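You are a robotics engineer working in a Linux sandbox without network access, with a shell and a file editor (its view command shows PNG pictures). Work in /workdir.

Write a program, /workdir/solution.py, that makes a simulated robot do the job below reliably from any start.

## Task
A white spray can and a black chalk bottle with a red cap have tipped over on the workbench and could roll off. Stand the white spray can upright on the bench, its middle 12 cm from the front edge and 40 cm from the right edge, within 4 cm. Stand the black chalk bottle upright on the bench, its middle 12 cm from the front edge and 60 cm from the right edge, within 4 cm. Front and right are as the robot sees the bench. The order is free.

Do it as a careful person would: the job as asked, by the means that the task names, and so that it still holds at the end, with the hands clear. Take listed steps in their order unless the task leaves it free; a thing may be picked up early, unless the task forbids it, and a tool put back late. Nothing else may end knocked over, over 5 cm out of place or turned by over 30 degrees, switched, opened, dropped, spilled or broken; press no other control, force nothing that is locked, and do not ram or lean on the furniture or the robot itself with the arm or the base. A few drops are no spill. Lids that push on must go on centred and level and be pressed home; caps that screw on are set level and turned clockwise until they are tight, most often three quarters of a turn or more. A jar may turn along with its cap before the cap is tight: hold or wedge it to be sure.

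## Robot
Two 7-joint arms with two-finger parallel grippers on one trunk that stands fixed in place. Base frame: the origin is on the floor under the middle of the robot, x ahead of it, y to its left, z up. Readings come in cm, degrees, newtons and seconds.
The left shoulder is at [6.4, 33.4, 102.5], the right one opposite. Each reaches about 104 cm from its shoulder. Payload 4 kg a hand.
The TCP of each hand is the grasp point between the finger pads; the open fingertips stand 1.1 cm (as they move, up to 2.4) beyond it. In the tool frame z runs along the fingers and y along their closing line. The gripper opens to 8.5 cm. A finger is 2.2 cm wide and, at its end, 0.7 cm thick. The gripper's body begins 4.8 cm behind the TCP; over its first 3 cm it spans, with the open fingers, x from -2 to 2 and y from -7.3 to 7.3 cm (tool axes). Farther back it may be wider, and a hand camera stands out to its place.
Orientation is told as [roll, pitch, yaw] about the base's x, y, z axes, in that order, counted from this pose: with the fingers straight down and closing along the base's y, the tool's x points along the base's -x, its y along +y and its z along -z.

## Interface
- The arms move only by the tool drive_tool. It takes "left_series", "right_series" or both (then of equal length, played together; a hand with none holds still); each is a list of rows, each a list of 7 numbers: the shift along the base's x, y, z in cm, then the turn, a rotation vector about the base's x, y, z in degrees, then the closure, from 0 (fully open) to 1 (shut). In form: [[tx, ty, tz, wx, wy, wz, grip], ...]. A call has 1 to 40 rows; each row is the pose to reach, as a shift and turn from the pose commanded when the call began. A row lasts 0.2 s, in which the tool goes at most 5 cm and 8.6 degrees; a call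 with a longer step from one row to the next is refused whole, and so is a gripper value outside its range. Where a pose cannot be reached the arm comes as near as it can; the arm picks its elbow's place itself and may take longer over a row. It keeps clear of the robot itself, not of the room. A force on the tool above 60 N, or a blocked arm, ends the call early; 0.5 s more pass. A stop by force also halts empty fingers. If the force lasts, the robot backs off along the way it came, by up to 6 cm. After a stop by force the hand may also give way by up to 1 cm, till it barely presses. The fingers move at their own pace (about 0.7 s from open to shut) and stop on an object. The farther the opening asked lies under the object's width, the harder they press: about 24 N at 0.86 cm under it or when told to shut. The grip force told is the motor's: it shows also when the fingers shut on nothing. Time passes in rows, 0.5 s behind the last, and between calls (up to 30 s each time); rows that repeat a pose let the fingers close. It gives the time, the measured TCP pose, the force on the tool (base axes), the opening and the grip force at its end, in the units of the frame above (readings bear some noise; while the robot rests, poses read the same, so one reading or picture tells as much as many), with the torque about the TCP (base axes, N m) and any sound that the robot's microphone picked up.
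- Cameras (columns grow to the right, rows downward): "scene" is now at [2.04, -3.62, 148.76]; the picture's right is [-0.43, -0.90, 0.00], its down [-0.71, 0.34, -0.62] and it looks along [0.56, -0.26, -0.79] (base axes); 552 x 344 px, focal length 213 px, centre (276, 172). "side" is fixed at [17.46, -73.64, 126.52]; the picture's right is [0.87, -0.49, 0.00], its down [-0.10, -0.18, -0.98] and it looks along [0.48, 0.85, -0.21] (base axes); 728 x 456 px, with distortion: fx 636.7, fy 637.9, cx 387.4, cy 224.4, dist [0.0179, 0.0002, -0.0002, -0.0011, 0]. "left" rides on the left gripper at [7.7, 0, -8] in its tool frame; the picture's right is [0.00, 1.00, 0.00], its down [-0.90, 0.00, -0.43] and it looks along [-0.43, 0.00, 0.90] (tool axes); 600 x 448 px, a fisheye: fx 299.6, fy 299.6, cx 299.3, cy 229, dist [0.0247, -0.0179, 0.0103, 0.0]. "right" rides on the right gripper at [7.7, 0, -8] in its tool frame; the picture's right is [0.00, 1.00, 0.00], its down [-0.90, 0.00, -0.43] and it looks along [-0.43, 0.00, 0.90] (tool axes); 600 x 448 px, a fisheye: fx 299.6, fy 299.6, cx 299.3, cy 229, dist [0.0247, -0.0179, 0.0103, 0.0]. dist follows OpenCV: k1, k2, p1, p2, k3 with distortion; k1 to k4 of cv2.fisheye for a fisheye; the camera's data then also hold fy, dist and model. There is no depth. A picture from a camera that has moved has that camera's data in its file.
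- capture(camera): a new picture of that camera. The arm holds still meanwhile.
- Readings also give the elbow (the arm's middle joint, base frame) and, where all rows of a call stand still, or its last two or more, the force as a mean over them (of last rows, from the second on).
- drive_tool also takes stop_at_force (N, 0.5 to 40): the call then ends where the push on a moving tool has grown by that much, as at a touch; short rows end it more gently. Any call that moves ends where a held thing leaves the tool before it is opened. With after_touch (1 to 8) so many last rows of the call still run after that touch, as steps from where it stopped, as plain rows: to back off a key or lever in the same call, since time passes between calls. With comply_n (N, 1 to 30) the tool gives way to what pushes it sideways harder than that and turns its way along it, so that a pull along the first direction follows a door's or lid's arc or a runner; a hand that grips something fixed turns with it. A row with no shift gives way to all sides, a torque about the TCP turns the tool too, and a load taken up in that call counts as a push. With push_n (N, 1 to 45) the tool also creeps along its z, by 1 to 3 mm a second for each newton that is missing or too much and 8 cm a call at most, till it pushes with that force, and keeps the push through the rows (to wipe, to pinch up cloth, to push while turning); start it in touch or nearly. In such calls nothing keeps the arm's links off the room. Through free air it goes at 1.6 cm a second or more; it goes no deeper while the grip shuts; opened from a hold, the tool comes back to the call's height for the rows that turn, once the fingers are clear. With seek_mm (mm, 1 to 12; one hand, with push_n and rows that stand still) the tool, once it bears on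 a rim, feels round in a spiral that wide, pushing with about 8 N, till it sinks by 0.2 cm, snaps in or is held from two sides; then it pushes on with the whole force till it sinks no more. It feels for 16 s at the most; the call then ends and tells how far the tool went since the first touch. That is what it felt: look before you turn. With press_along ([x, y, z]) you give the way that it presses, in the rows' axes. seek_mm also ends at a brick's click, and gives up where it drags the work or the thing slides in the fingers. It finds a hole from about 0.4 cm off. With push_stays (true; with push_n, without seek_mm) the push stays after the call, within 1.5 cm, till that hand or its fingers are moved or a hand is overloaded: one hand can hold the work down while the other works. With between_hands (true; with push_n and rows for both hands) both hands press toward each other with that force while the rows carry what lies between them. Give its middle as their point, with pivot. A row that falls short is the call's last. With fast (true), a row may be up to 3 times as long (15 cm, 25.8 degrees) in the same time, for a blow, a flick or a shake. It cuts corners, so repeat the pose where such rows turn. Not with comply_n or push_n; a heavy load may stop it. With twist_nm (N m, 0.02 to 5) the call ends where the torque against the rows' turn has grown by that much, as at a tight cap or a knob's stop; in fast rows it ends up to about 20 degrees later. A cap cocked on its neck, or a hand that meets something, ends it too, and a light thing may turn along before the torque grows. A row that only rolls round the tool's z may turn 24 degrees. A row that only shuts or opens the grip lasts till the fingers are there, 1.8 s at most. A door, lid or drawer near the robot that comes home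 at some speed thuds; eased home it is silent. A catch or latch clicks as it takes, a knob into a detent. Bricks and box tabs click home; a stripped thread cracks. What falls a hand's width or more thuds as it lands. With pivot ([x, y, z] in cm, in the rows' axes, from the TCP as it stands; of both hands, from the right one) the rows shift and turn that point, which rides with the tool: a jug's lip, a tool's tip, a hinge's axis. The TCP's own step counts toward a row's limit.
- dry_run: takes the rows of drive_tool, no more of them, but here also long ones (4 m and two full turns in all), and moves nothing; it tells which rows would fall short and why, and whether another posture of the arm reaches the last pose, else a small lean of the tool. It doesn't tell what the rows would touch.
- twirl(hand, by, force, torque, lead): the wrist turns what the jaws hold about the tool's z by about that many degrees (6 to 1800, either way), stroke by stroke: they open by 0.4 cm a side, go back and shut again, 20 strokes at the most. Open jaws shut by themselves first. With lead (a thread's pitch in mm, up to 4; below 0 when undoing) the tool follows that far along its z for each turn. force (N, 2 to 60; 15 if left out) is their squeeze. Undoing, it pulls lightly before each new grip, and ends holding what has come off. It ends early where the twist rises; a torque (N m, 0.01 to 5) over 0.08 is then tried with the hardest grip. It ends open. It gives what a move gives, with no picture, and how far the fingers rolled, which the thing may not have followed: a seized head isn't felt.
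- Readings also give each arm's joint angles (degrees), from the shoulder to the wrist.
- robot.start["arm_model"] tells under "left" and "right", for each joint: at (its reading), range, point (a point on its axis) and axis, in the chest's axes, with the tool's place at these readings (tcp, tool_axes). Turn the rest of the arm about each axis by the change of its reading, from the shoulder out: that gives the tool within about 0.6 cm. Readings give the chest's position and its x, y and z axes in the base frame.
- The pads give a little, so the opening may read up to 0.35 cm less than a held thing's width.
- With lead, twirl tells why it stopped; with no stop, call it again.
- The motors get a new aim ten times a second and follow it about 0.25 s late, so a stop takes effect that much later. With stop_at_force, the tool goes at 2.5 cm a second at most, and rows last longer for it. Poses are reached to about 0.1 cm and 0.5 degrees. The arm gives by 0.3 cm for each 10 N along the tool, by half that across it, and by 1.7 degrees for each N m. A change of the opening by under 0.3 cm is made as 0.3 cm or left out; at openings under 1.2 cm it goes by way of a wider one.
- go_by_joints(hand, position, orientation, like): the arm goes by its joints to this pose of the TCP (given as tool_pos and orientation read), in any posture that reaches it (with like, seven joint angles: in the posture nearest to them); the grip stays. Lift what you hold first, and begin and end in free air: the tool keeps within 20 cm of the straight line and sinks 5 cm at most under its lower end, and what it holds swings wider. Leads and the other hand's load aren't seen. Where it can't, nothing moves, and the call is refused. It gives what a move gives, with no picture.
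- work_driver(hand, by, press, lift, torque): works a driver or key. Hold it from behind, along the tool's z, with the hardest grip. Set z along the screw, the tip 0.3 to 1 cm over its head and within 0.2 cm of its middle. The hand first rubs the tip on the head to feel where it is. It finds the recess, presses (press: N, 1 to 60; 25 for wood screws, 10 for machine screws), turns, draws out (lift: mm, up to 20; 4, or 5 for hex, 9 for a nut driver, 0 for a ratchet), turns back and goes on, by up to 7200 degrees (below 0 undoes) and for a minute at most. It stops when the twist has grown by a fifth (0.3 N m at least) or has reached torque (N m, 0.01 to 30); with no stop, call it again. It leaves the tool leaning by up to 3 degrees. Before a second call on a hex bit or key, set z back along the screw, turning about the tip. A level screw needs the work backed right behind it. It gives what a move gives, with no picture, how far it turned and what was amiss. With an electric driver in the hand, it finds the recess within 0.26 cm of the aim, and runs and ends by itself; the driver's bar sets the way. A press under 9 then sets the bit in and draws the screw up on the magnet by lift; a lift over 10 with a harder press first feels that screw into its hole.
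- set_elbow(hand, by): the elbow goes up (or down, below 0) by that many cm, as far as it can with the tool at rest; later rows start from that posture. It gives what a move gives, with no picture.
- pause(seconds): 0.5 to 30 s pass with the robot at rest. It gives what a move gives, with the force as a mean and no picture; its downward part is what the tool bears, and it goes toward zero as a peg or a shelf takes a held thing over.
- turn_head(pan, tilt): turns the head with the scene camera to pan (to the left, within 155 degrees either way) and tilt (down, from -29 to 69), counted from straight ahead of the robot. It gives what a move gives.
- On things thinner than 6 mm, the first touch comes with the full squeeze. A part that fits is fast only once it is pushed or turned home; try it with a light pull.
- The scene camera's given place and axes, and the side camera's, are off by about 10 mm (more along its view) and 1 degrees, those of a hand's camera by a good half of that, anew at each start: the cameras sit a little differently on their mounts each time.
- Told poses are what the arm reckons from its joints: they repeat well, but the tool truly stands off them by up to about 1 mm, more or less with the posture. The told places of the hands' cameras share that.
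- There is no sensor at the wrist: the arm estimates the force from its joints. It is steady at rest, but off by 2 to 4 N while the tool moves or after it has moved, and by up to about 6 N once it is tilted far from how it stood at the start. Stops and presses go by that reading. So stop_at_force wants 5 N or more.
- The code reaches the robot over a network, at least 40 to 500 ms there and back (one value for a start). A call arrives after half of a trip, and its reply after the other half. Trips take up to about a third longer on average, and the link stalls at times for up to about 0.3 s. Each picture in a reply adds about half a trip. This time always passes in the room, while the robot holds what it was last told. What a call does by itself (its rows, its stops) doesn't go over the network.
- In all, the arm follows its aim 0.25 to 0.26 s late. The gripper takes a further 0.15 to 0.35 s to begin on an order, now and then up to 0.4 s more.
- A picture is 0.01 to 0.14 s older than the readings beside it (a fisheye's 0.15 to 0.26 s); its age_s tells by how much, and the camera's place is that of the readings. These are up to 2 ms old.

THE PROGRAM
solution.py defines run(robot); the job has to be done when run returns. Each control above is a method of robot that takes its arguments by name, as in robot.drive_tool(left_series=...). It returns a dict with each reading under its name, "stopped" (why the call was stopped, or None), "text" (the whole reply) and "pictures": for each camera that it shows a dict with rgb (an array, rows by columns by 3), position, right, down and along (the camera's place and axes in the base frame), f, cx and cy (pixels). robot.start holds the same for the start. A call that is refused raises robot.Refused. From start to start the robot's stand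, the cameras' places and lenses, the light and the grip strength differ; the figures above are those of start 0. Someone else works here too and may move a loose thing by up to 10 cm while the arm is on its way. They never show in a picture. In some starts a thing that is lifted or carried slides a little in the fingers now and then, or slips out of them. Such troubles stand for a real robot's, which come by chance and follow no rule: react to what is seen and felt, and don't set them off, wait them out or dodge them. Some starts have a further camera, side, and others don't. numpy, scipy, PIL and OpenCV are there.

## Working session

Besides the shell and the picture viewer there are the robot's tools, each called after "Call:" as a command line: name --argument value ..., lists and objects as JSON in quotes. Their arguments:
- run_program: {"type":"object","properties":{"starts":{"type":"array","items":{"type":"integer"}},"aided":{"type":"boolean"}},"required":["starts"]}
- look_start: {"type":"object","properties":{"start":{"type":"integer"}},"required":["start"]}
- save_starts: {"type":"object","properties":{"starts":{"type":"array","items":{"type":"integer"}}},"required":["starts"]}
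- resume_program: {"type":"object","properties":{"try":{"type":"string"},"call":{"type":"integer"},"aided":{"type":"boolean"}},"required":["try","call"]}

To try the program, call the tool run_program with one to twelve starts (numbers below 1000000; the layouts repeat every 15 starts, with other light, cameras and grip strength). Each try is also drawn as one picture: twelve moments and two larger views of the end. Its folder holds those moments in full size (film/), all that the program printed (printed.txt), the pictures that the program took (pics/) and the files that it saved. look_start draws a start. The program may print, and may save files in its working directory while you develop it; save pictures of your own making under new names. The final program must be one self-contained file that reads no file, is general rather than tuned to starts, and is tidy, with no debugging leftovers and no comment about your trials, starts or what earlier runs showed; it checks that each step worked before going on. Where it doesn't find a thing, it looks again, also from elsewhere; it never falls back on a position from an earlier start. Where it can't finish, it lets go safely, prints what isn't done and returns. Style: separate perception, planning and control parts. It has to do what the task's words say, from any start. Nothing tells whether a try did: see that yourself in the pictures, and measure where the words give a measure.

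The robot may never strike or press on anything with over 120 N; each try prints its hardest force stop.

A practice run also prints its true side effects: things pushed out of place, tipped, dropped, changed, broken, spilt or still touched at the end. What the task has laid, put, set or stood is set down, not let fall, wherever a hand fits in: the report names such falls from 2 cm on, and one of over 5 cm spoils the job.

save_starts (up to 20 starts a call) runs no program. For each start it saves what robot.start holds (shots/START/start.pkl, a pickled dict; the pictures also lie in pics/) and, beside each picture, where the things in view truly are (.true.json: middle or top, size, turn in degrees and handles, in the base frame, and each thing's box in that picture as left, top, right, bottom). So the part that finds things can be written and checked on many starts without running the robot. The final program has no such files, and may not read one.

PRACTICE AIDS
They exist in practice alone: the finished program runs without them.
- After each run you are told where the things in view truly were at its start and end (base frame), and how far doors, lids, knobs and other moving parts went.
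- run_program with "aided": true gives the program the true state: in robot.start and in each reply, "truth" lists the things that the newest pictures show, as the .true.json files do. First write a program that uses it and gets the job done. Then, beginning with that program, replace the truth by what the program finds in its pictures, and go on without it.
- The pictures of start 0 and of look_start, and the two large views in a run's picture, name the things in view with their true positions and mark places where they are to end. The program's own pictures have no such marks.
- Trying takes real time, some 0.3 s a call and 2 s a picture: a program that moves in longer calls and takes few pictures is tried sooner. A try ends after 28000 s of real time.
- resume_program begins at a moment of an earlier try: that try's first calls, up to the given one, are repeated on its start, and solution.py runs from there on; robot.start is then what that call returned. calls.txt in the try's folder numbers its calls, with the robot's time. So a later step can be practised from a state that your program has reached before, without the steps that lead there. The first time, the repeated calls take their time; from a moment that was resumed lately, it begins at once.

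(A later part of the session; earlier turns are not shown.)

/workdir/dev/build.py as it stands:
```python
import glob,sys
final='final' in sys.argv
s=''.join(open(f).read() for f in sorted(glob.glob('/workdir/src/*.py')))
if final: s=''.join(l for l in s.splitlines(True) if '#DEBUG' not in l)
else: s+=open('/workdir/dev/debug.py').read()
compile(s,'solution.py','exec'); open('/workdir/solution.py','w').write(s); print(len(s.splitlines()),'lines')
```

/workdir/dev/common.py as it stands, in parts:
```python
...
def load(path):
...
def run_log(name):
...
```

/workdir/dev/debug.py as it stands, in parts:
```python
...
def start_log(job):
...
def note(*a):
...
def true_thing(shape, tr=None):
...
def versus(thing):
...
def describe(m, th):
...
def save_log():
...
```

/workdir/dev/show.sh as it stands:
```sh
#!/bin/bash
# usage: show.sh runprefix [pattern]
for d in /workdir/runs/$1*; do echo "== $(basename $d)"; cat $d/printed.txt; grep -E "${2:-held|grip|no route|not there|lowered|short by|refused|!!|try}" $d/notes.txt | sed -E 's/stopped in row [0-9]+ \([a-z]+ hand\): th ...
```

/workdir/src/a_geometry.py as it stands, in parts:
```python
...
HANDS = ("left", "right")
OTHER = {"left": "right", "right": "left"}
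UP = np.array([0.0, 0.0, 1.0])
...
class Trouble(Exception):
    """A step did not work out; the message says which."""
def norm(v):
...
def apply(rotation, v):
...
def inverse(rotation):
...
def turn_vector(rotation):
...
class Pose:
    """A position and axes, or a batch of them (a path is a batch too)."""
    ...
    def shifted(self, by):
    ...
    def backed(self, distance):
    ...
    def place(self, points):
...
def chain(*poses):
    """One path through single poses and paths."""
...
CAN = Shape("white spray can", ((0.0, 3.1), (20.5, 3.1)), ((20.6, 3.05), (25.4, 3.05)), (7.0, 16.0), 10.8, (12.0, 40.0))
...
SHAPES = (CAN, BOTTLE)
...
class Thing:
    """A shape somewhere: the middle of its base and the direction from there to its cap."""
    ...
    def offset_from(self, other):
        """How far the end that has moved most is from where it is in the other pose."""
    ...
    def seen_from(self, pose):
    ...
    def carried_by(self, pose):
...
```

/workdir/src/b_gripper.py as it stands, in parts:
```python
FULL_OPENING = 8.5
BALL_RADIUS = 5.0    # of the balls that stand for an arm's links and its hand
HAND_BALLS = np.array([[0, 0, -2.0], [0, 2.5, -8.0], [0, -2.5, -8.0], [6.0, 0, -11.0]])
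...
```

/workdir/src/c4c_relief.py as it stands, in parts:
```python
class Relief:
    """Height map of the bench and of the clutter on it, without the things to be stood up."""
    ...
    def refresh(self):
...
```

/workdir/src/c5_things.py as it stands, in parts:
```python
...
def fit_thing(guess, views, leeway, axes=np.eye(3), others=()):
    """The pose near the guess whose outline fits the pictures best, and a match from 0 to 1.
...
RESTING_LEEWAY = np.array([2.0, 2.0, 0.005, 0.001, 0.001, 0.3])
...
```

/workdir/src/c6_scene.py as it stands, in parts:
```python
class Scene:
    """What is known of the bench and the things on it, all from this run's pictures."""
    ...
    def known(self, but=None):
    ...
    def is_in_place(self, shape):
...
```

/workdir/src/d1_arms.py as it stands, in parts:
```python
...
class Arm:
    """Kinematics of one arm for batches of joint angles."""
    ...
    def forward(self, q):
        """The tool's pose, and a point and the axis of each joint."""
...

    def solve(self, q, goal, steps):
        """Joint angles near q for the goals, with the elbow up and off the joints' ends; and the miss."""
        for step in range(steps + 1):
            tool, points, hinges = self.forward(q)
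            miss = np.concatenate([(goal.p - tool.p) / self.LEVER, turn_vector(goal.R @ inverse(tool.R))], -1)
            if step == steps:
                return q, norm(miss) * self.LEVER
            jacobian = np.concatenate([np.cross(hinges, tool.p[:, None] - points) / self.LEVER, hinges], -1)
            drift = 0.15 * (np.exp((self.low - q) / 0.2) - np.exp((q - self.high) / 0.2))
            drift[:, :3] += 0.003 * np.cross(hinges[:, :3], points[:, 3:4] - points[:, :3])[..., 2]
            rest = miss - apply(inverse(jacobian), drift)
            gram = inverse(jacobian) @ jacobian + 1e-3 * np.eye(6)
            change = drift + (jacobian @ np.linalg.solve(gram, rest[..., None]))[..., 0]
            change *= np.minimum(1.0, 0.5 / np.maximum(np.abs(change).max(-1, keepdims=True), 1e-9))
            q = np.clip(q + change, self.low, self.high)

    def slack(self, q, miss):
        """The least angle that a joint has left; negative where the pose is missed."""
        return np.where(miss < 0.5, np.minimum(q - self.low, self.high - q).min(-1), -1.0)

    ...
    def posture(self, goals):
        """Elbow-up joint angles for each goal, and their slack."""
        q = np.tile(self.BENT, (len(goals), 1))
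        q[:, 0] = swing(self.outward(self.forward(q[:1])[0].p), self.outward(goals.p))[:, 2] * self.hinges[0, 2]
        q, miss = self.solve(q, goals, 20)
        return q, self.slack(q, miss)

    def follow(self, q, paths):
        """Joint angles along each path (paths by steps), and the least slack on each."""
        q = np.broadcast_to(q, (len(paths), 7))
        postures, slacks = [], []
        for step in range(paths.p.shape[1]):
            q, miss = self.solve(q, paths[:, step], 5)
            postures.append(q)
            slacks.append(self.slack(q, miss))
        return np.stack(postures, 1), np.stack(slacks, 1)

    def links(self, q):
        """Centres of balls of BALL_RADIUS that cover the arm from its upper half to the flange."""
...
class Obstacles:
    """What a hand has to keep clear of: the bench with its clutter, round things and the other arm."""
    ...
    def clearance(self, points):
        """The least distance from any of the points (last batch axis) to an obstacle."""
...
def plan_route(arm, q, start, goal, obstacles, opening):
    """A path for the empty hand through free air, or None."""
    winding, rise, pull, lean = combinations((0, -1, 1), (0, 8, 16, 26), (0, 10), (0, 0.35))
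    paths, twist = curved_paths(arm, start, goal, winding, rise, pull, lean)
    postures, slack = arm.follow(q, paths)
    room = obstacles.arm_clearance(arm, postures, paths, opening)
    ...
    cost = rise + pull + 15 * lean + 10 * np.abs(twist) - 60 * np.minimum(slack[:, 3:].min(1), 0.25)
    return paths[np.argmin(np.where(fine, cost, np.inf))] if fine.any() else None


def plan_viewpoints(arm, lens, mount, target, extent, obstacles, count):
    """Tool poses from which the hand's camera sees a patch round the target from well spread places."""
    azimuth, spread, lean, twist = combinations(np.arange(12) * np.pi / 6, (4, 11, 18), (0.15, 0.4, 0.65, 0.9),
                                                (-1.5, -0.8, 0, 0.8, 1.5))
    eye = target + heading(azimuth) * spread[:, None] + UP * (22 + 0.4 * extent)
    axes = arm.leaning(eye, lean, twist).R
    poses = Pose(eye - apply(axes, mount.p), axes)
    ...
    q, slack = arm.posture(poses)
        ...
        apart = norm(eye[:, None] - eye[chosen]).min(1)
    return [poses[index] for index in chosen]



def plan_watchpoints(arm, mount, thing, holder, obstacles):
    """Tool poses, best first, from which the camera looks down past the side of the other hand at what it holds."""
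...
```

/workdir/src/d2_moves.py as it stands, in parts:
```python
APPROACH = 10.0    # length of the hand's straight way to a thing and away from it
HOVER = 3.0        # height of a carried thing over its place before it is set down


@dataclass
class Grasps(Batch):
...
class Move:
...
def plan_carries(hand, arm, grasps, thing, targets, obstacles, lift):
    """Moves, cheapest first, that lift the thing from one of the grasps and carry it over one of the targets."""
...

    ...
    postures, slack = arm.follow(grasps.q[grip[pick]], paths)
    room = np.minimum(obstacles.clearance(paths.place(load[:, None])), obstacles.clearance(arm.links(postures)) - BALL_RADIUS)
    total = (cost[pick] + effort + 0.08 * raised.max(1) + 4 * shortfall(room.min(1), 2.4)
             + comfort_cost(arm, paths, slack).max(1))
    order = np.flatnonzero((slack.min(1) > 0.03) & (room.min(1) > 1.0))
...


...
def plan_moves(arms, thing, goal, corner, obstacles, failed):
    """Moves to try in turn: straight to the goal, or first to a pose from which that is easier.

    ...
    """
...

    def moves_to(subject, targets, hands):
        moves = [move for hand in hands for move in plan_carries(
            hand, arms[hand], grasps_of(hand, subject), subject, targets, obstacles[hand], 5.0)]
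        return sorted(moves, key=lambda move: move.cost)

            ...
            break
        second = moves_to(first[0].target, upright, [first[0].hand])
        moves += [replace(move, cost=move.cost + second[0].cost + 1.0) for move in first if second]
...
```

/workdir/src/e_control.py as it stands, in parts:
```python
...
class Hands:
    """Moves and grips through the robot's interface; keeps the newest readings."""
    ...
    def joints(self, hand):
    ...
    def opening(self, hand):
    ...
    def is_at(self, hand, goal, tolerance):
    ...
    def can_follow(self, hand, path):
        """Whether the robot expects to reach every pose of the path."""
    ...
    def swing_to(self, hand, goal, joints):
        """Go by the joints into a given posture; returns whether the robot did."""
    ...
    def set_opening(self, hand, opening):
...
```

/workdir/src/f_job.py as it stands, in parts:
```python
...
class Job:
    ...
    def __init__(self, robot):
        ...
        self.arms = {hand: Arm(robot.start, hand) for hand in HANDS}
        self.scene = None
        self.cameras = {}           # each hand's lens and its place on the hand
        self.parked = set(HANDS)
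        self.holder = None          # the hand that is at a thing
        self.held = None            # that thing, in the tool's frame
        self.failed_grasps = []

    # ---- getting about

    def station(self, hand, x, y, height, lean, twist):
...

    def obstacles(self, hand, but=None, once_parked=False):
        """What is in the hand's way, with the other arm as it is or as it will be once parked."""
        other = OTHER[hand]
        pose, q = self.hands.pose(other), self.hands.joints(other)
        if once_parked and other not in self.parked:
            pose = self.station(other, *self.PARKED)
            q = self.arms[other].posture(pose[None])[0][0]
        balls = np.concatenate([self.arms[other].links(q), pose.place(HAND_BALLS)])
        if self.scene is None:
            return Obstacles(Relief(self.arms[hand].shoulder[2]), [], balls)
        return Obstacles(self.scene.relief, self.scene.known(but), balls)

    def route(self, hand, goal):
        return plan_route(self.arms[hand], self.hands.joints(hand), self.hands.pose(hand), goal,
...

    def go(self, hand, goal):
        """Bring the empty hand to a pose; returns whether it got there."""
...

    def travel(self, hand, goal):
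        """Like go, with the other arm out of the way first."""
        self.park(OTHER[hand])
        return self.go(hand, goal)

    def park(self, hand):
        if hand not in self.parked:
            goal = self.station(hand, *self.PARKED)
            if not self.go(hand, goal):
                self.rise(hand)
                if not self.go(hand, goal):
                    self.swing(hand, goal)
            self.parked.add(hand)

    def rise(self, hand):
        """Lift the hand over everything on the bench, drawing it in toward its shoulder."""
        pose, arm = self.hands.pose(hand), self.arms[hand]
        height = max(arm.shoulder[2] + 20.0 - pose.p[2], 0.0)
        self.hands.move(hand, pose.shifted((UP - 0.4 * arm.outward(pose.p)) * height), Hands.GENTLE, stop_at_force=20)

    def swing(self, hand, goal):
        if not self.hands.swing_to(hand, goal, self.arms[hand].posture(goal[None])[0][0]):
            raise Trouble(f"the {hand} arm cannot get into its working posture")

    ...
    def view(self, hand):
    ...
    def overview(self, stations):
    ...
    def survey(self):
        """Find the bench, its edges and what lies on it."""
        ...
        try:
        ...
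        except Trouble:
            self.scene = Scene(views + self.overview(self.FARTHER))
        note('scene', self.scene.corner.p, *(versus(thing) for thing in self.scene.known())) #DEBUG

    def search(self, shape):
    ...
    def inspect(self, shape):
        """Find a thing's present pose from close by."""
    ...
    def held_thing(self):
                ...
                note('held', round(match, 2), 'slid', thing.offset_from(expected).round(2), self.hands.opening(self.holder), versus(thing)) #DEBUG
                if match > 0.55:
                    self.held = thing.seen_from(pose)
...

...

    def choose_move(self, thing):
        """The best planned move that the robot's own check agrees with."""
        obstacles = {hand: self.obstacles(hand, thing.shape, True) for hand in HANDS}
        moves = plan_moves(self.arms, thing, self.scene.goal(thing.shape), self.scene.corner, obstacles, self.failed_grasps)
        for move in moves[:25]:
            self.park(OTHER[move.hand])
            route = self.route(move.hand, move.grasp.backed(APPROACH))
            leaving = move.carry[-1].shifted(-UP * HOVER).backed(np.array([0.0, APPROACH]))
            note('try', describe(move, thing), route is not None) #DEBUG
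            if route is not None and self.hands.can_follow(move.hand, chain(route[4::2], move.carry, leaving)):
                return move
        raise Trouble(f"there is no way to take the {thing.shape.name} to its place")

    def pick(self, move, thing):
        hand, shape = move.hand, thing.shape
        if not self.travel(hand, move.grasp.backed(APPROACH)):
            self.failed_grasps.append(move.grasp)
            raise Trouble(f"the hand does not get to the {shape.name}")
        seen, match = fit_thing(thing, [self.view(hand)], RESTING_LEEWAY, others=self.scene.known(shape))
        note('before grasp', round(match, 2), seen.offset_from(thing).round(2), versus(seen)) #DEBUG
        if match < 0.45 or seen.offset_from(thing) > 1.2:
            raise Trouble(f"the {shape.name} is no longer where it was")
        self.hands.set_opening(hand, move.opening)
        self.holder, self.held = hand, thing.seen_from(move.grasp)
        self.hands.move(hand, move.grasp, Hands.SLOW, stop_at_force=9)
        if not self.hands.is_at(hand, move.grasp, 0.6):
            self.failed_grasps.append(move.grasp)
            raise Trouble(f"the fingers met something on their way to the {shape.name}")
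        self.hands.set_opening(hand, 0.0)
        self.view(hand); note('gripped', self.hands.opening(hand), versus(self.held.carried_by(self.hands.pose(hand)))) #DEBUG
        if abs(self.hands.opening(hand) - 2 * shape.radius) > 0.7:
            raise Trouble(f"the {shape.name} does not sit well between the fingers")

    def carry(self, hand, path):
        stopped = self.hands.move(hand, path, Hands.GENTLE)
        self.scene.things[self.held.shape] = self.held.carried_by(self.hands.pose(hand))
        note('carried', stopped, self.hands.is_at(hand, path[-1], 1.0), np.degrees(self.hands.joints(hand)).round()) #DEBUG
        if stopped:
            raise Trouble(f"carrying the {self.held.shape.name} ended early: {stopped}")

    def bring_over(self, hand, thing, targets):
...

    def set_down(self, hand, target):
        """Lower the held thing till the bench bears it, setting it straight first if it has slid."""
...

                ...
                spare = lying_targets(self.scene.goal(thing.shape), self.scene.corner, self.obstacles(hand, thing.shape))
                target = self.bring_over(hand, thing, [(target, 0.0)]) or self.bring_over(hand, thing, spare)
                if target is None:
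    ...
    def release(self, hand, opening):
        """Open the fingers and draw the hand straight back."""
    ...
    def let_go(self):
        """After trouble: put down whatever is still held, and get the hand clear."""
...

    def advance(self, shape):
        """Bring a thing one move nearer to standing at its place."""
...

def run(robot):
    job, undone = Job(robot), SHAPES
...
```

```bash
cd /workdir; dev/show.sh 00[78] "try" 170 | awk '!s[$0]++' | grep -v False | head -50; cat dev/t_plan2.py
```

```text
== 007_start1
84s v14 try left c2.2 t22 phi7 cam1 s11.5 b0.3 o8.4 endz[0.91 0.14 -0.38] tgt[59. -20. 101.][0. 0. 1.] True
84s v14 try left c2.2 t22 phi7 cam-1 s11.5 b0.3 o8.4 endz[0.91 0.14 -0.38] tgt[59. -20. 101.][0. 0. 1.] True
84s v14 try left c2.2 t30 phi0 cam-1 s11.5 b0.3 o8.4 endz[0.86 0.13 -0.5] tgt[59. -20. 101.][0. 0. 1.] True
84s v14 try left c2.2 t30 phi-7 cam-1 s11.5 b0.3 o8.4 endz[0.86 0.13 -0.5] tgt[59. -20. 101.][0. 0. 1.] True
84s v14 try left c2.2 t22 phi7 cam1 s11.5 b0.3 o8.4 endz[0.92 -0.1 -0.38] tgt[59. -20. 101.][0. 0. 1.] True
84s v14 try left c2.2 t22 phi7 cam-1 s11.5 b0.3 o8.4 endz[0.92 -0.1 -0.38] tgt[59. -20. 101.][0. 0. 1.] True
84s v14 try left c2.3 t22 phi-0 cam-1 s11.5 b0.3 o8.4 endz[0.91 0.14 -0.38] tgt[59. -20. 101.][0. 0. 1.] True
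84s v14 try left c2.3 t22 phi-0 cam1 s11.5 b0.3 o8.4 endz[0.91 0.14 -0.38] tgt[59. -20. 101.][0. 0. 1.] True
84s v14 try left c2.3 t30 phi0 cam-1 s11.5 b0.3 o8.4 endz[0.86 -0.09 -0.5] tgt[59. -20. 101.][0. 0. 1.] True
84s v14 try left c2.3 t30 phi-7 cam-1 s11.5 b0.3 o8.4 endz[0.86 -0.09 -0.5] tgt[59. -20. 101.][0. 0. 1.] True
84s v14 try left c2.3 t30 phi0 cam-1 s9.3 b0.3 o8.4 endz[0.86 0.13 -0.5] tgt[59. -20. 101.][0. 0. 1.] True
84s v14 try left c2.4 t30 phi-7 cam-1 s11.5 b0.3 o8.4 endz[-0.09 -0.86 -0.5] tgt[59. -20. 101.][0. 0. 1.] True
84s v14 try right c3.7 t15 phi21 cam1 s11.5 b1.1 o8.4 endz[-0.3 0.92 -0.26] tgt[59. -20. 101.][0. 0. 1.] True
155s v25 try left c12.0 t-8 phi-21 cam1 s2.8 b1.1 o7.3 endz[0.2 -0.08 -0.98] tgt[60. -8. 91.][0.9 0.5 0.] True
221s v32 try left c3.2 t30 phi14 cam1 s4.0 b1.1 o7.3 endz[0.51 0.7 -0.5] tgt[59. 0. 94.][0. 0. 1.] True
221s v32 try left c3.2 t23 phi14 cam1 s4.6 b1.1 o7.3 endz[0.72 0.58 -0.38] tgt[59. 0. 94.][0. 0. 1.] True
221s v32 try left c3.2 t30 phi14 cam1 s4.6 b1.1 o7.3 endz[0.67 0.54 -0.5] tgt[59. 0. 94.][0. 0. 1.] True
221s v32 try left c3.3 t30 phi14 cam1 s4.0 b1.1 o7.3 endz[0.67 0.54 -0.5] tgt[59. 0. 94.][0. 0. 1.] True
221s v32 try left c3.4 t23 phi14 cam1 s4.6 b1.1 o7.3 endz[0.54 0.75 -0.38] tgt[59. 0. 94.][0. 0. 1.] True
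221s v32 try left c3.4 t30 phi14 cam1 s4.6 b1.1 o7.3 endz[0.51 0.7 -0.5] tgt[59. 0. 94.][0. 0. 1.] True
221s v32 try left c3.7 t30 phi14 cam1 s3.4 b1.1 o7.3 endz[0.67 0.54 -0.5] tgt[59. 0. 94.][0. 0. 1.] True
221s v32 try left c3.8 t30 phi14 cam1 s3.4 b1.1 o7.3 endz[0.51 0.7 -0.5] tgt[59. 0. 94.][0. 0. 1.] True
221s v32 try left c3.9 t30 phi14 cam1 s4.6 b1.1 o7.3 endz[0.54 -0.67 -0.5] tgt[59. 0. 94.][0. 0. 1.] True
== 007_start2
96s v14 try left c2.1 t30 phi0 cam-1 s11.5 b0.3 o8.4 endz[0.86 0.13 -0.5] tgt[59. -25. 101.][0. 0. 1.] True
96s v14 try left c2.2 t30 phi0 cam-1 s11.5 b0.3 o8.4 endz[0.86 -0.09 -0.5] tgt[59. -25. 101.][0. 0. 1.] True
96s v14 try left c2.2 t22 phi7 cam1 s11.5 b0.3 o8.4 endz[0.91 0.14 -0.38] tgt[59. -25. 101.][0. 0. 1.] True
96s v14 try left c2.2 t22 phi7 cam-1 s11.5 b0.3 o8.4 endz[0.91 0.14 -0.38] tgt[59. -25. 101.][0. 0. 1.] True
96s v14 try left c2.3 t30 phi-7 cam-1 s11.5 b0.3 o8.4 endz[0.86 0.13 -0.5] tgt[59. -25. 101.][0. 0. 1.] True
96s v14 try left c2.3 t30 phi7 cam-1 s11.5 b0.3 o8.4 endz[0.86 0.13 -0.5] tgt[59. -25. 101.][0. 0. 1.] True
96s v14 try right c2.3 t0 phi21 cam1 s11.5 b0.7 o8.4 endz[-0.05 1. -0.] tgt[59. -25. 101.][0. 0. 1.] True
177s v25 try left c9.4 t-15 phi-21 cam-1 s2.8 b1.1 o7.3 endz[-0.14 -0.27 -0.95] tgt[60. -5. 90.][-0.9 -0.5 0.] True
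245s v32 try left c1.8 t45 phi-0 cam-1 s4.6 b0.3 o7.3 endz[0.18 -0.68 -0.71] tgt[59. -5. 94.][0. 0. 1.] True
== 007_start3
91s v14 try right c1.5 t22 phi7 cam-1 s11.5 b0.3 o8.4 endz[-0.03 0.92 -0.38] tgt[54. -30. 101.][0. 0. 1.] True
160s v25 try left c7.4 t-7 phi-21 cam-1 s2.8 b1.1 o7.3 endz[-0.03 -0.21 -0.98] tgt[55. -10. 91.][-0.9 -0.5 0.] True
237s v32 try left c1.7 t38 phi-0 cam1 s4.6 b0.3 o7.3 endz[-0.41 -0.68 -0.61] tgt[54. -10. 94.][0. 0. 1.] True
237s v32 try left c1.7 t38 phi-0 cam1 s4.6 b0.7 o7.3 endz[-0.41 -0.68 -0.61] tgt[54. -10. 94.][0. 0. 1.] True
237s v32 try left c1.8 t45 phi0 cam-1 s4.6 b0.3 o7.3 endz[0.17 -0.69 -0.71] tgt[54. -10. 94.][0. 0. 1.] True
237s v32 try right c1.8 t45 phi0 cam-1 s4.6 b0.3 o7.3 endz[0.17 -0.69 -0.71] tgt[54. -10. 94.][0. 0. 1.] True
== 007_start4
88s v14 try left c2.1 t23 phi7 cam1 s11.5 b0.3 o8.4 endz[0.91 0.14 -0.38] tgt[59. -20. 101.][0. 0. 1.] True
88s v14 try left c2.1 t23 phi7 cam-1 s11.5 b0.3 o8.4 endz[0.91 0.14 -0.38] tgt[59. -20. 101.][0. 0. 1.] True
88s v14 try left c2.1 t30 phi0 cam-1 s11.5 b0.3 o8.4 endz[0.86 0.13 -0.5] tgt[59. -20. 101.][0. 0. 1.] True
88s v14 try left c2.1 t30 phi-7 cam-1 s11.5 b0.3 o8.4 endz[0.86 0.13 -0.5] tgt[59. -20. 101.][0. 0. 1.] True
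88s v14 try left c2.2 t23 phi7 cam1 s11.5 b0.3 o8.4 endz[0.92 -0.1 -0.38] tgt[59. -20. 101.][0. 0. 1.] True
88s v14 try left c2.2 t23 phi7 cam-1 s11.5 b0.3 o8.4 endz[0.92 -0.1 -0.38] tgt[59. -20. 101.][0. 0. 1.] True
88s v14 try left c2.2 t30 phi0 cam-1 s9.2 b0.3 o8.4 endz[0.86 0.13 -0.5] tgt[59. -20. 101.][0. 0. 1.] True
88s v14 try left c2.2 t30 phi0 cam-1 s11.5 b0.3 o8.4 endz[0.86 -0.1 -0.5] tgt[59. -20. 101.][0. 0. 1.] True
from t_plan import *
def true_relief(tr):
    R=Relief(88.0)
    for n,t in tr.items():
        if n=='dowel': R.heights[norm(R.grid[...,:2]-t['centre'][:2])<0.5]=6.3
        if 'size' in t and 'centre' in t and not n.startswith(('fly','chalk')):
            l=Pose(np.array(t['centre']),turn(UP*np.radians(t['yaw']))).local(R.grid)
            m=(abs(l[...,:2])<np.array(t['size'][:2])/2).all(-1); R.heights[m]=np.maximum(R.heights[m],t['foot_top_z'][1]-88)
    R.refresh(); return R
if __name__=='__main__':
  for p in LOGS:
    D=ready(p); T=true_things(D['truth']); can,bot=T.values(); V=[l['view'].without(T.values()) for l in D['log']]
    corner=Pose(np.zeros(3)-200,np.eye(3)); R=Relief(D['z']); R.refine(V[15:],bot,corner); RT=true_relief(D['truth'])
    arm=Arm(D['start'],'left'); far=np.array([[0,0,500.]]); print(p)
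    for rel in (R,RT):
      G=plan_grasps(arm,bot,Obstacles(rel,[],far))
      for i in range(3):
        g=G[i]; m=Move('left',g.opening,g.pose,g.pose[None],bot,g.cost)
        P=gripper_parts(g.opening); f=np.maximum(g.pose.place(np.concatenate(P[:2])),(-999,-999,89.3)); b=g.pose.place(np.concatenate(P[2:]))
        print('   ',desc(m,bot,arm)[:60],'room',np.array([x.clearance(y).min() for y in (f,b) for x in (R,RT)]))
```

```bash
cd /workdir; python - <<'E'
import re
p='src/d1_arms.py'; s=open(p).read()
old=s[s.index('    def solve(self'):s.index('    def slack(self')]
new='''    def solve(self, q, goal, steps, ease=0.0):
        """Joint angles for the goals by the least change from q, as the robot picks them; and the miss.

        With ease, the elbow also rises and the joints leave their ends.
        """
        for step in range(steps + 1):
            tool, points, hinges = self.forward(q)
            miss = np.concatenate([(goal.p - tool.p) / self.LEVER, turn_vector(goal.R @ inverse(tool.R))], -1)
            if step == steps:
                return q, norm(miss) * self.LEVER
            jacobian = np.concatenate([np.cross(hinges, tool.p[:, None] - points) / self.LEVER, hinges], -1)
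            drift = 0.15 * (np.exp((self.low - q) / 0.2) - np.exp((q - self.high) / 0.2))
            drift[:, :3] += 0.003 * np.cross(hinges[:, :3], points[:, 3:4] - points[:, :3])[..., 2]
            rest = miss - apply(inverse(jacobian), ease * drift)
            gram = inverse(jacobian) @ jacobian + 1e-3 * np.eye(6)
            change = ease * drift + (jacobian @ np.linalg.solve(gram, rest[..., None]))[..., 0]
            change *= np.minimum(1.0, 0.5 / np.maximum(np.abs(change).max(-1, keepdims=True), 1e-9))
            q = np.clip(q + change, self.low, self.high)

'''
s=s.replace(old,new).replace('q, miss = self.solve(q, goals, 20)','q, miss = self.solve(q, goals, 20, ease=1.0)')
s=s.replace('q, miss = self.solve(q, paths[:, step], 5)','q, miss = self.solve(q, paths[:, step], 4)')
open(p,'w').write(s)
E
cat > dev/t_route.py <<'E'
from common import *
exec(open('/workdir/src/f_job.py').read())
def scene_of(name):
    D=run_log(name); tr={}
    for l in D['log'][:12]: tr.update({t['name']:t for t in l['truth']})
    R=Relief(D['z']); R.heights=D['heights']; R.refresh()
    job=Job.__new__(Job); job.arms={h:Arm(D['start'],h) for h in HANDS}
    return D,job,R,Pose(*D['corner']),[true_thing(s,tr) for s in SHAPES]
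def parked(job,h,P=None):
    p=job.station(h,*(P or Job.PARKED)); q=job.arms[h].posture(p[None])[0][0]
    return p,q,np.concatenate([job.arms[h].links(q),p.place(HAND_BALLS)])
if __name__=='__main__':
  for name in ('008_start6','008_start7','008_start8'):
    D,job,R,corner,(can,bot)=scene_of(name)
    goal=lambda s: Thing(s,corner.p+corner.R@(*s.place,0.),UP)
    for th,oth in ((can,bot),(bot,goal(CAN))):
        ob={h:Obstacles(R,[oth],parked(job,OTHER[h])[2]) for h in HANDS}
        t=time.time(); M=plan_moves(job.arms,th,goal(th.shape),corner,ob,[]); print(name,th.shape.name,len(M),round(time.time()-t,1))
        for m in M[:5]:
            arm=job.arms[m.hand]; p,q,_=parked(job,m.hand)
            r=plan_route(arm,q,p,m.grasp.backed(APPROACH),Obstacles(R,[oth,th],ob[m.hand].balls),FULL_OPENING)
            if r is None: print('  no route'); continue
            P,S=arm.follow(q,chain(r,m.carry)[None]); n=len(r)
            print('  ',describe(m,th)[:40],np.degrees(P[0,n]).round().astype(int),np.degrees(arm.posture(m.grasp[None])[0][0]).round().astype(int),np.degrees(P[0,-1]).round().astype(int),S.min().round(2),(ob[m.hand].clearance(arm.links(P))-5).min().round(1))
  for h in HANDS: print(np.degrees(parked(job,h)[1]).round())
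E
cd dev; python t_route.py
```

```text
008_start6 white spray can 24 4.0
   right c1.5 t22 phi7 cam1 s9.3 b0.3 o8.4  [ 18  61 -39  43  57  79  81] [27 57 -6 43 28 71 90] [-49  74 -74  63   1  93  98] 0.41 5.9
   right c1.5 t-0 phi14 cam1 s9.2 b0.3 o8.4 [  7  59 -34  44  27  70  99] [ 13  56 -17  45  10  67 105] [-59  79 -66  79 -21  78 111] 0.59 5.9
   right c1.6 t22 phi7 cam1 s9.3 b0.3 o8.4  [ 18  61 -39  43  57  79  81] [27 57 -6 43 28 71 90] [-60  73 -79  79   2  73  91] 0.48 5.9
   right c1.6 t-0 phi14 cam1 s9.2 b0.3 o8.4 [  7  59 -34  44  27  70  99] [ 13  56 -17  45  10  67 105] [-70  81 -72  95 -20  56 112] 0.59 5.9
   right c1.7 t22 phi7 cam-1 s9.3 b0.3 o8.4 [ 19  60 -34  43  53  78 -98] [ 35  57  19  44   5  69 -80] [-59  69 -73  79  -4  74 -84] 0.5 5.9
008_start6 black chalk bottle 12 27.3
   left c7.0 t-7 phi-21 cam1 s3.4 b1.1 o7.3 [ 10  59 -32  45  41  64  34] [19 56 -4 45 13 59 45] [ 16  58 -55  50  35  79  97] 0.63 5.9
   left c7.0 t-7 phi-21 cam-1 s3.4 b1.1 o7. [  13   58  -24   45   33   62 -143] [  29   56   24   46  -15   59 -123] [ 18  56 -48  50  29  78 -81] 0.55 5.9
   left c7.2 t-0 phi-21 cam-1 s2.8 b1.1 o7. [  16   62  -26   34   40   74 -144] [  30   61   27   36  -11   70 -128] [ 19  54 -49  55  37  75 -87] 0.5 5.9
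   left c7.3 t-0 phi-21 cam-1 s2.8 b1.1 o7. [  16   62  -26   34   40   74 -144] [  30   61   27   36  -11   70 -128] [ 20  59 -53  44  37  82 -54] 0.5 5.9
   left c7.3 t-0 phi-21 cam1 s2.8 b1.1 o7.3 [ 15  63 -33  34  47  75  34] [22 60 -1 35 16 70 43] [ 19  61 -59  44  43  84 124] 0.5 5.9
008_start7 white spray can 24 4.2
   left c2.1 t22 phi7 cam-1 s11.5 b0.3 o8.4 [  9  58 -31  47  25  57  21] [18 55 -5 48 -2 55 33] [ 62  54 -10  60  82  73  70] 0.66 5.9
   left c2.1 t22 phi7 cam1 s11.5 b0.3 o8.4  [  12   57  -22   47   16   55 -155] [  27   55   21   48  -28   57 -135] [  66   54   -2   61   75   69 -109] 0.35 5.9
   left c2.2 t30 phi-0 cam-1 s11.5 b0.3 o8. [  5  57 -28  52   9  49  31] [ 11  54 -11  53 -11  49  41] [63 53 -6 57 69 70 79] 0.77 5.9
   left c2.2 t22 phi7 cam-1 s11.5 b0.3 o8.4 [  9  58 -31  47  25  57  21] [18 55 -5 48 -2 55 33] [ 59  46 -10  79  92  57  63] 0.66 5.9
   left c2.2 t22 phi7 cam1 s11.5 b0.3 o8.4  [  12   57  -22   47   16   55 -155] [  27   55   21   48  -28   57 -135] [  65   45    1   80   87   51 -117] 0.35 5.9
008_start7 black chalk bottle 9 22.7
   left c8.2 t-7 phi-21 cam1 s3.4 b1.1 o7.3 [  4  62 -27  35  32  65  49] [ 9 60 -6 36 11 62 56] [  7  56 -49  51  29  79 109] 0.56 5.9
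   left c8.2 t-7 phi-21 cam-1 s3.4 b1.1 o7. [   6   61  -17   36   22   63 -128] [  17   60   21   37  -16   63 -114] [  9  53 -40  52  21  77 -67] 0.57 5.9
   left c8.3 t-7 phi-21 cam-1 s3.4 b1.1 o7. [   6   61  -17   36   22   63 -128] [  17   60   21   37  -16   63 -114] [ 14  61 -41  34  23  92 -36] 0.42 5.9
   left c8.3 t-7 phi-21 cam1 s3.4 b1.1 o7.3 [  4  62 -27  35  32  65  49] [ 9 60 -6 36 11 62 56] [ 13  62 -50  34  31  93 141] 0.4 5.9
   left c8.4 t-7 phi-21 cam1 s3.4 b1.1 o7.3 [  4  62 -27  35  32  65  49] [ 9 60 -6 36 11 62 56] [ 17  61 -43  32  30  96 111] 0.35 5.9
008_start8 white spray can 24 3.9
   left c2.2 t30 phi-0 cam-1 s11.5 b0.3 o8. [  9  60 -31  47  14  51  25] [ 16  57  -9  47 -10  51  36] [ 62  54 -10  54  73  66  83] 0.67 5.9
   left c2.2 t30 phi-0 cam-1 s11.5 b0.3 o8. [  9  60 -31  47  14  51  25] [ 16  57  -9  47 -10  51  36] [ 19  63 -32  39 -32  65 -96] 0.64 5.9
   left c2.2 t22 phi7 cam1 s11.5 b0.3 o8.4  [  17   61  -24   39   20   60 -159] [  30   59   22   41  -28   61 -141] [  66   55   -4   59   79   64 -106] 0.28 5.9
   left c2.2 t22 phi7 cam-1 s11.5 b0.3 o8.4 [ 14  62 -33  39  29  61  18] [23 59 -4 40 -1 58 29] [ 62  56 -13  59  85  68  73] 0.64 5.9
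   left c2.3 t30 phi7 cam-1 s11.5 b0.3 o8.4 [ 10  57 -31  53  24  45  19] [19 54 -8 54 -4 43 33] [ 60  55 -14  54  76  67  83] 0.79 5.9
008_start8 black chalk bottle 9 19.3
   left c14.9 t-15 phi-21 cam1 s3.4 b1.1 o7 [  4  61 -28  40  27  57  49] [10 59 -8 41  7 55 57] [ 13  62 -48  36  24  88 112] 0.49 5.9
   left c14.9 t-15 phi-21 cam-1 s3.4 b1.1 o [   7   59  -17   41   16   56 -127] [  18   59   19   42  -21   56 -112] [ 15  61 -38  36  15  87 -65] 0.51 5.9
   left c15.8 t-15 phi-21 cam1 s3.4 b1.1 o7 [  4  61 -28  40  27  57  49] [10 59 -8 41  7 55 57] [ 43  48  -1  53  15  75 -77] 0.66 5.9
   left c15.8 t-15 phi-21 cam-1 s2.8 b1.1 o [   6   59  -17   42   16   55 -127] [  18   58   18   43  -21   56 -111] [ 15  61 -38  34  15  88 -64] 0.49 5.9
   left c15.8 t-15 phi-21 cam1 s3.4 b1.1 o7 [  4  61 -28  40  27  57  49] [10 59 -8 41  7 55 57] [ 42  41   0  68  13  57 -79] 0.66 5.9
[-32. -17.  -2.  96.  -2.  66.  32.]
[-32. -17.  -2.  96.  -2.  66.  31.]
```

```bash
cd /workdir; python - <<'E'
p='src/d1_arms.py'; s=open(p).read()
s=s.replace('''    return paths[np.argmin(np.where(fine, cost, np.inf))] if fine.any() else None

''','''    return paths[np.argmin(np.where(fine, cost, np.inf))] if fine.any() else None


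def is_workable(arm, q, path, obstacles):
    """Whether the arm, from posture q, follows the path off its joints' ends and with its links clear."""
    postures, slack = arm.follow(q, path[None])
    return slack.min() > 0.05 and obstacles.clearance(arm.links(postures)).min() > BALL_RADIUS + 2.0

''').replace('''for index in chosen]



def plan_watch''','''for index in chosen]


def plan_watch''')
open(p,'w').write(s)

p='src/d2_moves.py'; s=open(p).read()
s=s.replace('''    room = np.minimum(obstacles.clearance(paths.place(load[:, None])), obstacles.clearance(arm.links(postures)) - BALL_RADIUS)
''','''    room = np.minimum(obstacles.clearance(paths.place(load[:, None])),
                      obstacles.clearance(arm.links(postures)) - BALL_RADIUS - 1.5)
''')
s=s.replace("HOVER = 3.0        # height of a carried thing over its place before it is set down\n","HOVER = 3.0        # height of a carried thing over its place before it is set down\nLIFT = 5.0         # how far a thing is raised before it is carried off\n")
s=s.replace("obstacles[hand], 5.0)]","obstacles[hand], LIFT)]")
s=s.replace("second = moves_to(first[0].target, upright, [first[0].hand])","second = moves_to(first[0].target, upright, HANDS)")
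open(p,'w').write(s)

p='src/f_job.py'; s=open(p).read()
a=s.index('    def obstacles(self'); b=s.index('    def route(self')
s=s[:a]+'''    def obstacles(self, hand, but=None, once_parked=False):
        """What is in the hand's way, with the other arm as it is or as it will be once parked."""
        other = OTHER[hand]
        pose, q = self.hands.pose(other), self.hands.joints(other)
        if once_parked and other not in self.parked:
            pose = self.station(other, *self.PARKED)
            q = self.usual_posture(other, pose)
        balls = np.concatenate([self.arms[other].links(q), pose.place(HAND_BALLS)])
        return Obstacles(self.relief, self.scene.known(but) if self.scene else [], balls)

'''+s[b:]
s=s.replace('''    def obstacles(self, hand, but=None, once''','''    def usual_posture(self, hand, pose):
        return self.arms[hand].posture(pose[None])[0][0]

    def obstacles(self, hand, but=None, once''')
s=s.replace('''        self.scene = None
''','''        self.scene = None
        self.relief = Relief(self.arms["left"].shoulder[2])    # till the bench is found: all under the shoulders
''')
s=s.replace('''            self.scene = Scene(views + self.overview(self.FARTHER))
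''','''            self.scene = Scene(views + self.overview(self.FARTHER))
        self.relief = self.scene.relief
''')
s=s.replace('''        self.failed_grasps = []
''','''        self.failed_grasps = []
        self.done = set()           # what has been seen in its place since anything was last handled
''')
a=s.index('    def travel(self'); b=s.index('    def rise(self')
s=s[:a]+'''    def travel(self, hand, goal):
        """Like go, with the other arm out of the way first, and by way of the parking place if need be."""
        self.park(OTHER[hand])
        if self.go(hand, goal):
            return True
        self.park(hand)
        return self.go(hand, goal)

    def park(self, hand):
        """Bring the hand out of the way, and its arm, whose elbow wanders as it works, into the usual posture."""
        if hand in self.parked:
            return
        goal = self.station(hand, *self.PARKED)
        if not self.go(hand, goal):
            self.rise(hand)
            self.go(hand, goal)
        note('park', hand, np.degrees(self.hands.joints(hand) - self.usual_posture(hand, goal)).round()) #DEBUG
        if np.abs(self.hands.joints(hand) - self.usual_posture(hand, goal)).max() > 0.3:
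            self.swing(hand, goal)
        self.parked.add(hand)

'''+s[b:]
s=s.replace("self.hands.swing_to(hand, goal, self.arms[hand].posture(goal[None])[0][0])","self.hands.swing_to(hand, goal, self.usual_posture(hand, goal))")
s=s.replace("if match > 0.55:","if match > 0.48:")
a=s.index('    def choose_move(self'); b=s.index('    def set_down(self')
s=s[:a]+'''    def choose_move(self, thing):
        """The best planned move that holds up from the arm's present posture, also by the robot's own check."""
        for hand in HANDS:
            self.park(hand)
        obstacles = {hand: self.obstacles(hand, thing.shape) for hand in HANDS}
        goal = self.scene.goal(thing.shape)
        for move in plan_moves(self.arms, thing, goal, self.scene.corner, obstacles, self.failed_grasps)[:25]:
            route = self.route(move.hand, move.grasp.backed(APPROACH))
            note('try', describe(move, thing), route is not None) #DEBUG
            if route is not None and self.can_carry(move.hand, chain(route[2::2], move.carry), thing.shape):
                return move
        raise Trouble(f"there is no way to take the {thing.shape.name} to its place")

    def can_carry(self, hand, path, shape):
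        """Whether the arm can follow a path, set the thing down at its end and draw back from there."""
        path = chain(path, path[-1].shifted(-UP * HOVER).backed(np.array([0.0, APPROACH])))
        return (is_workable(self.arms[hand], self.hands.joints(hand), path, self.obstacles(hand, shape))
                and self.hands.can_follow(hand, path))

    def confirm(self, hand, thing):
        """Check with the hand's own camera that the thing is still where it was found."""
        seen, match = fit_thing(thing, [self.view(hand)], RESTING_LEEWAY, others=self.scene.known(thing.shape))
        note('confirm', round(match, 2), seen.offset_from(thing).round(2), versus(seen)) #DEBUG
        if match < 0.45 or seen.offset_from(thing) > 1.2:
            raise Trouble(f"the {thing.shape.name} is no longer where it was")

    def pick(self, move, thing):
        hand, shape = move.hand, thing.shape
        if not self.travel(hand, move.grasp.backed(APPROACH)):
            self.failed_grasps.append(move.grasp)
            raise Trouble(f"the hand does not get to the {shape.name}")
        self.confirm(hand, thing)
        self.hands.set_opening(hand, move.opening)
        self.holder, self.held = hand, thing.seen_from(move.grasp)
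        self.hands.move(hand, move.grasp, Hands.SLOW, stop_at_force=9)
        if not self.hands.is_at(hand, move.grasp, 0.6):
            self.failed_grasps.append(move.grasp)
            raise Trouble(f"the fingers met something on their way to the {shape.name}")
        try: self.confirm(hand, thing) #DEBUG
        except Trouble: note('!! confirm at the grasp failed') #DEBUG
        self.hands.set_opening(hand, 0.0)
        note('gripped', self.hands.opening(hand)) #DEBUG
        if abs(self.hands.opening(hand) - 2 * shape.radius) > 0.7:
            raise Trouble(f"the {shape.name} does not sit well between the fingers")

    def carry(self, hand, path):
        shape = self.held.shape
        stopped = self.hands.move(hand, path, Hands.GENTLE)
        self.scene.things[shape] = self.held.carried_by(self.hands.pose(hand))
        note('carried', stopped, self.hands.is_at(hand, path[-1], 1.0), np.degrees(self.hands.joints(hand)).round()) #DEBUG
        if stopped:
            raise Trouble(f"carrying the {shape.name} ended early: {stopped}")

    def bring_over(self, hand, thing, targets, lift):
        """Carry the thing, as it sits in the fingers now, over one of the targets; returns which, or None."""
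        grip = Grasps(self.hands.pose(hand)[None], self.hands.joints(hand)[None], np.zeros(1), np.zeros(1))
        for move in plan_carries(hand, self.arms[hand], grip, thing, targets, self.obstacles(hand, thing.shape), lift):
            if self.can_carry(hand, move.carry, thing.shape):
                self.carry(hand, move.carry)
                return move.target
        return None

'''+s[b:]
s=s.replace("target = self.bring_over(hand, thing, [(target, 0.0)]) or self.bring_over(hand, thing, spare)","target = self.bring_over(hand, thing, [(target, 0.0)], 0.0) or self.bring_over(hand, thing, spare, 0.0)")
a=s.index('    def advance(self'); b=s.index('def run(robot)')
s=s[:a]+'''    def relocate(self, thing):
        """Bring a thing one move nearer to standing at its place."""
        move = self.choose_move(thing)
        self.done.clear()
        self.pick(move, thing)
        if self.bring_over(move.hand, thing, [(move.target, 0.0)], LIFT) is None:
            self.failed_grasps.append(move.grasp)
            raise Trouble(f"the arm cannot carry the {thing.shape.name} with this grasp")
        self.set_down(move.hand, move.target)
        self.release(move.hand, 2 * thing.shape.radius + 2.2)

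    def stand(self, shape, moves):
        """Work on a thing till it is seen standing at its place, with so many moves at the most."""
        for moves_left in range(moves, -1, -1):
            try:
                thing = self.inspect(shape)
                if self.scene.is_in_place(shape):
                    self.done.add(shape)
                    return
                if moves_left:
                    self.relocate(thing)
            except Trouble as trouble:
                print(f"Setback: {trouble}.")
                self.let_go()
                if self.scene.things[shape] is None:
                    return

    def stand_all(self):
        """Go round the things till each has been seen in its place since anything was last handled."""
        for moves in (6, 6, 4, 0):
            for shape in SHAPES:
                if shape not in self.done:
                    self.stand(shape, moves)


def run(robot):
    job = Job(robot)
    start_log(job) #DEBUG
    try:
        job.survey()
        job.stand_all()
        for hand in HANDS:
            job.park(hand)
    except (Trouble, robot.Refused) as trouble:
        print(f"Stopping: {trouble}.")
        job.let_go()
    finally: save_log() #DEBUG
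    for shape in SHAPES:
        if shape not in job.done:
            print(f"Not done: the {shape.name} has not been seen standing at its place.")
'''
open(p,'w').write(s)
E
python dev/build.py
```

```text
1614 lines
```

Call:
run_program --starts '[8,9,10,11]' --aided true

```text
start 8: the program ran to its end; ended at 780 s after 310 calls; force stops 0; side effects: none; picture: runs/009_start8/film.png
truly, at the start (base frame, cm): fly spray can middle [77.3, -0.7, 91.1], turned 39.0 degrees; assembly bench top [92.0, 35.0, 88.0], turned 90.0 degrees; chalk bottle middle [85.2, 13.5, 90.5], turned -159.0 degrees; floor offcut middle [64.0, 22.0, 88.9], turned 90.0 degrees; fly spray cap middle [70.3, 8.0, 91.1], turned 39.0 degrees; waste elbow middle [74.5, 22.5, 90.3], turned 89.0 degrees
truly, at the end (base frame, cm): fly spray can middle [59.8, -24.6, 99.8], turned -6.0 degrees; assembly bench top [92.0, 35.0, 88.0], turned 90.0 degrees; chalk bottle middle [59.6, -4.8, 90.5], turned -118.0 degrees; fly spray cap middle [59.8, -24.6, 110.9], turned -6.0 degrees
truly, parts that move: dowel slides from 0 (shut) to 14 (open) mm: 0 at the start, 0 to 0 on the way, 0 at the end; bench impact driver chuck turns from 0 (shut) to 360 (open) degrees: -0 at the start, -0 to -0 on the way, -0 at the end; bench impact driver trigger slides from 0 (shut) to 7 (open) mm: -0 at the start, -0 to -0 on the way, -0 at the end; bench drill chuck turns from 0 (shut) to 360 (open) degrees: -0 at the start, -0 to -0 on the way, -0 at the end; bench drill direction switch slides from -4 (shut) to 4 (open) mm: 4 at the start, 4 to 4 on the way, 4 at the end; bench drill trigger slides from 0 (shut) to 7 (open) mm: -0 at the start, -0 to -0 on the way, -0 at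 the end; first old screw head turns from 0 (shut) to 360 (open) degrees: -0 at the start, -0 to -0 on the way, -0 at the end; second old screw head turns from 0 (shut) to 360 (open) degrees: -0 at the start, -0 to -0 on the way, -0 at the end
Setback: there is no way to take the black chalk bottle to its place.
Setback: there is no way to take the black chalk bottle to its place.
Setback: there is no way to take the black chalk bottle to its place.
Setback: there is no way to take the black chalk bottle to its place.
Setback: there is no way to take the black chalk bottle to its place.
Setback: there is no way to take the black chalk bottle to its place.
Setback: there is no way to take the black chalk bottle to its place.
Setback: there is no way to take the black chalk bottle to its place.
Setback: there is no way to take the black chalk bottle to its place.
Setback: there is no way to take the black chalk bottle to its place.
Setback: there is no way to take the black chalk bottle to its place.
Setback: there is no way to take the black chalk bottle to its place.
Setback: there is no way to take the black chalk bottle to its place.
Setback: there is no way to take the black chalk bottle to its place.
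Setback: there is no way to take the black chalk bottle to its place.
Not done: the black chalk bottle has not been seen standing at its place.

start 9: the program ran to its end; ended at 398 s after 151 calls; force stops 0; side effects: none; picture: runs/009_start9/film.png
truly, at the start (base frame, cm): fly spray can middle [77.3, 4.3, 91.1], turned 39.0 degrees; assembly bench top [92.0, 40.0, 88.0], turned 90.0 degrees; chalk bottle middle [85.2, 18.5, 90.5], turned -159.0 degrees; floor offcut middle [64.0, 27.0, 88.9], turned 90.0 degrees; fly spray cap middle [70.3, 13.0, 91.1], turned 39.0 degrees; waste elbow middle [74.5, 27.5, 90.3], turned 89.0 degrees
truly, at the end (base frame, cm): fly spray can middle [58.7, -19.5, 99.8], turned -27.0 degrees; assembly bench top [92.0, 40.0, 88.0], turned 90.0 degrees; chalk bottle middle [59.1, -0.6, 93.3], turned 104.0 degrees; fly spray cap middle [58.7, -19.5, 110.9], turned -27.0 degrees
truly, parts that move: dowel slides from 0 (shut) to 14 (open) mm: 0 at the start, 0 to 0 on the way, 0 at the end; bench impact driver chuck turns from 0 (shut) to 360 (open) degrees: -0 at the start, -0 to -0 on the way, -0 at the end; bench drill chuck turns from 0 (shut) to 360 (open) degrees: -0 at the start, -0 to -0 on the way, -0 at the end; bench drill direction switch slides from -4 (shut) to 4 (open) mm: 4 at the start, 4 to 4 on the way, 4 at the end; bench drill trigger slides from 0 (shut) to 7 (open) mm: -0 at the start, -0 to -0 on the way, -0 at the end; second old screw head turns from 0 (shut) to 360 (open) degrees: -0 at the start, -0 to -0 on the way, -0 at the end; first old screw head turns from 0 (shut) to 360 (open) degrees: -0 at the start, -0 to -0 on the way, -0 at the end; cam lock turns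 from 0 (shut) to 180 (open) degrees: 0 at the start, 0 to 0 on the way, 0 at the end

start 10: the program ran to its end; ended at 682 s after 272 calls; force stops 0; side effects: hand driver was pushed out of place; picture: runs/009_start10/film.png
truly, at the start (base frame, cm): fly spray can middle [77.3, -0.7, 91.1], turned 39.0 degrees; assembly bench top [92.0, 35.0, 88.0], turned 90.0 degrees; chalk bottle middle [85.2, 13.4, 90.5], turned -159.0 degrees; floor offcut middle [70.0, -20.0, 88.9], turned 90.0 degrees; floor offcut middle [64.0, 22.0, 88.9], turned 90.0 degrees; fly spray cap middle [70.3, 8.0, 91.1], turned 39.0 degrees
truly, at the end (base frame, cm): fly spray can middle [59.1, -24.7, 99.8], turned -45.0 degrees; assembly bench top [92.0, 35.0, 88.0], turned 90.0 degrees; chalk bottle middle [59.1, -4.8, 93.3], turned 119.0 degrees; fly spray cap middle [59.1, -24.7, 110.9], turned -45.0 degrees
truly, parts that move: dowel slides from 0 (shut) to 14 (open) mm: 0 at the start, 0 to 0 on the way, 0 at the end; bench impact driver chuck turns from 0 (shut) to 360 (open) degrees: -0 at the start, -0 to -0 on the way, -0 at the end; bench impact driver trigger slides from 0 (shut) to 7 (open) mm: -0 at the start, -0 to -0 on the way, -0 at the end; bench impact driver direction switch slides from -4 (shut) to 4 (open) mm: 4 at the start, 4 to 4 on the way, 4 at the end; bench drill chuck turns from 0 (shut) to 360 (open) degrees: -0 at the start, -0 to -0 on the way, -0 at the end; bench drill direction switch slides from -4 (shut) to 4 (open) mm: 4 at the start, 4 to 4 on the way, 4 at the end; bench drill trigger slides from 0 (shut) to 7 (open) mm: -0 at the start, -0 to -0 on the way, -0 at the end; first old screw head turns from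 0 (shut) to 360 (open) degrees: -0 at the start, -0 to -0 on the way, -0 at the end
Setback: carrying the white spray can ended early: stopped in row 5 (left hand): the held thing left the tool; the commanded pose is now the measured one.
Setback: carrying the white spray can ended early: stopped in row 16 (left hand): the held thing left the tool; the commanded pose is now the measured one.
Setback: carrying the white spray can ended early: stopped in row 8 (right hand): the held thing left the tool; the commanded pose is now the measured one.
Setback: there is no way to take the white spray can to its place.
Setback: there is no way to take the white spray can to its place.
Setback: there is no way to take the white spray can to its place.

start 11: the program ran to its end; ended at 401 s after 141 calls; force stops 0; side effects: none; picture: runs/009_start11/film.png
truly, at the start (base frame, cm): fly spray can middle [77.3, 4.3, 91.1], turned 39.0 degrees; assembly bench top [92.0, 40.0, 88.0], turned 90.0 degrees; chalk bottle middle [85.2, 18.4, 90.5], turned -159.0 degrees; floor offcut middle [64.0, 27.0, 88.9], turned 90.0 degrees; fly spray cap middle [70.3, 13.0, 91.1], turned 39.0 degrees; waste elbow middle [74.6, 27.4, 90.3], turned 89.0 degrees
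truly, at the end (base frame, cm): fly spray can middle [58.9, -19.8, 99.8], turned 13.0 degrees; assembly bench top [92.0, 40.0, 88.0], turned 90.0 degrees; chalk bottle middle [59.5, -0.5, 93.3], turned 113.0 degrees; fly spray cap middle [58.9, -19.8, 110.9], turned 13.0 degrees
truly, parts that move: dowel slides from 0 (shut) to 14 (open) mm: 0 at the start, 0 to 0 on the way, 0 at the end; bench impact driver chuck turns from 0 (shut) to 360 (open) degrees: -0 at the start, -0 to -0 on the way, -0 at the end; bench drill chuck turns from 0 (shut) to 360 (open) degrees: -0 at the start, -0 to -0 on the way, -0 at the end; bench drill direction switch slides from -4 (shut) to 4 (open) mm: 4 at the start, 4 to 4 on the way, 4 at the end; bench drill trigger slides from 0 (shut) to 7 (open) mm: -0 at the start, -0 to -0 on the way, -0 at the end; second old screw head turns from 0 (shut) to 360 (open) degrees: -0 at the start, -0 to -0 on the way, -0 at the end; first old screw head turns from 0 (shut) to 360 (open) degrees: -0 at the start, -0 to -0 on the way, -0 at the end; cam lock turns from 0 (shut) to 180 (open) degrees: 0 at the start, 0 to 0 on the way, 0 at the end
```

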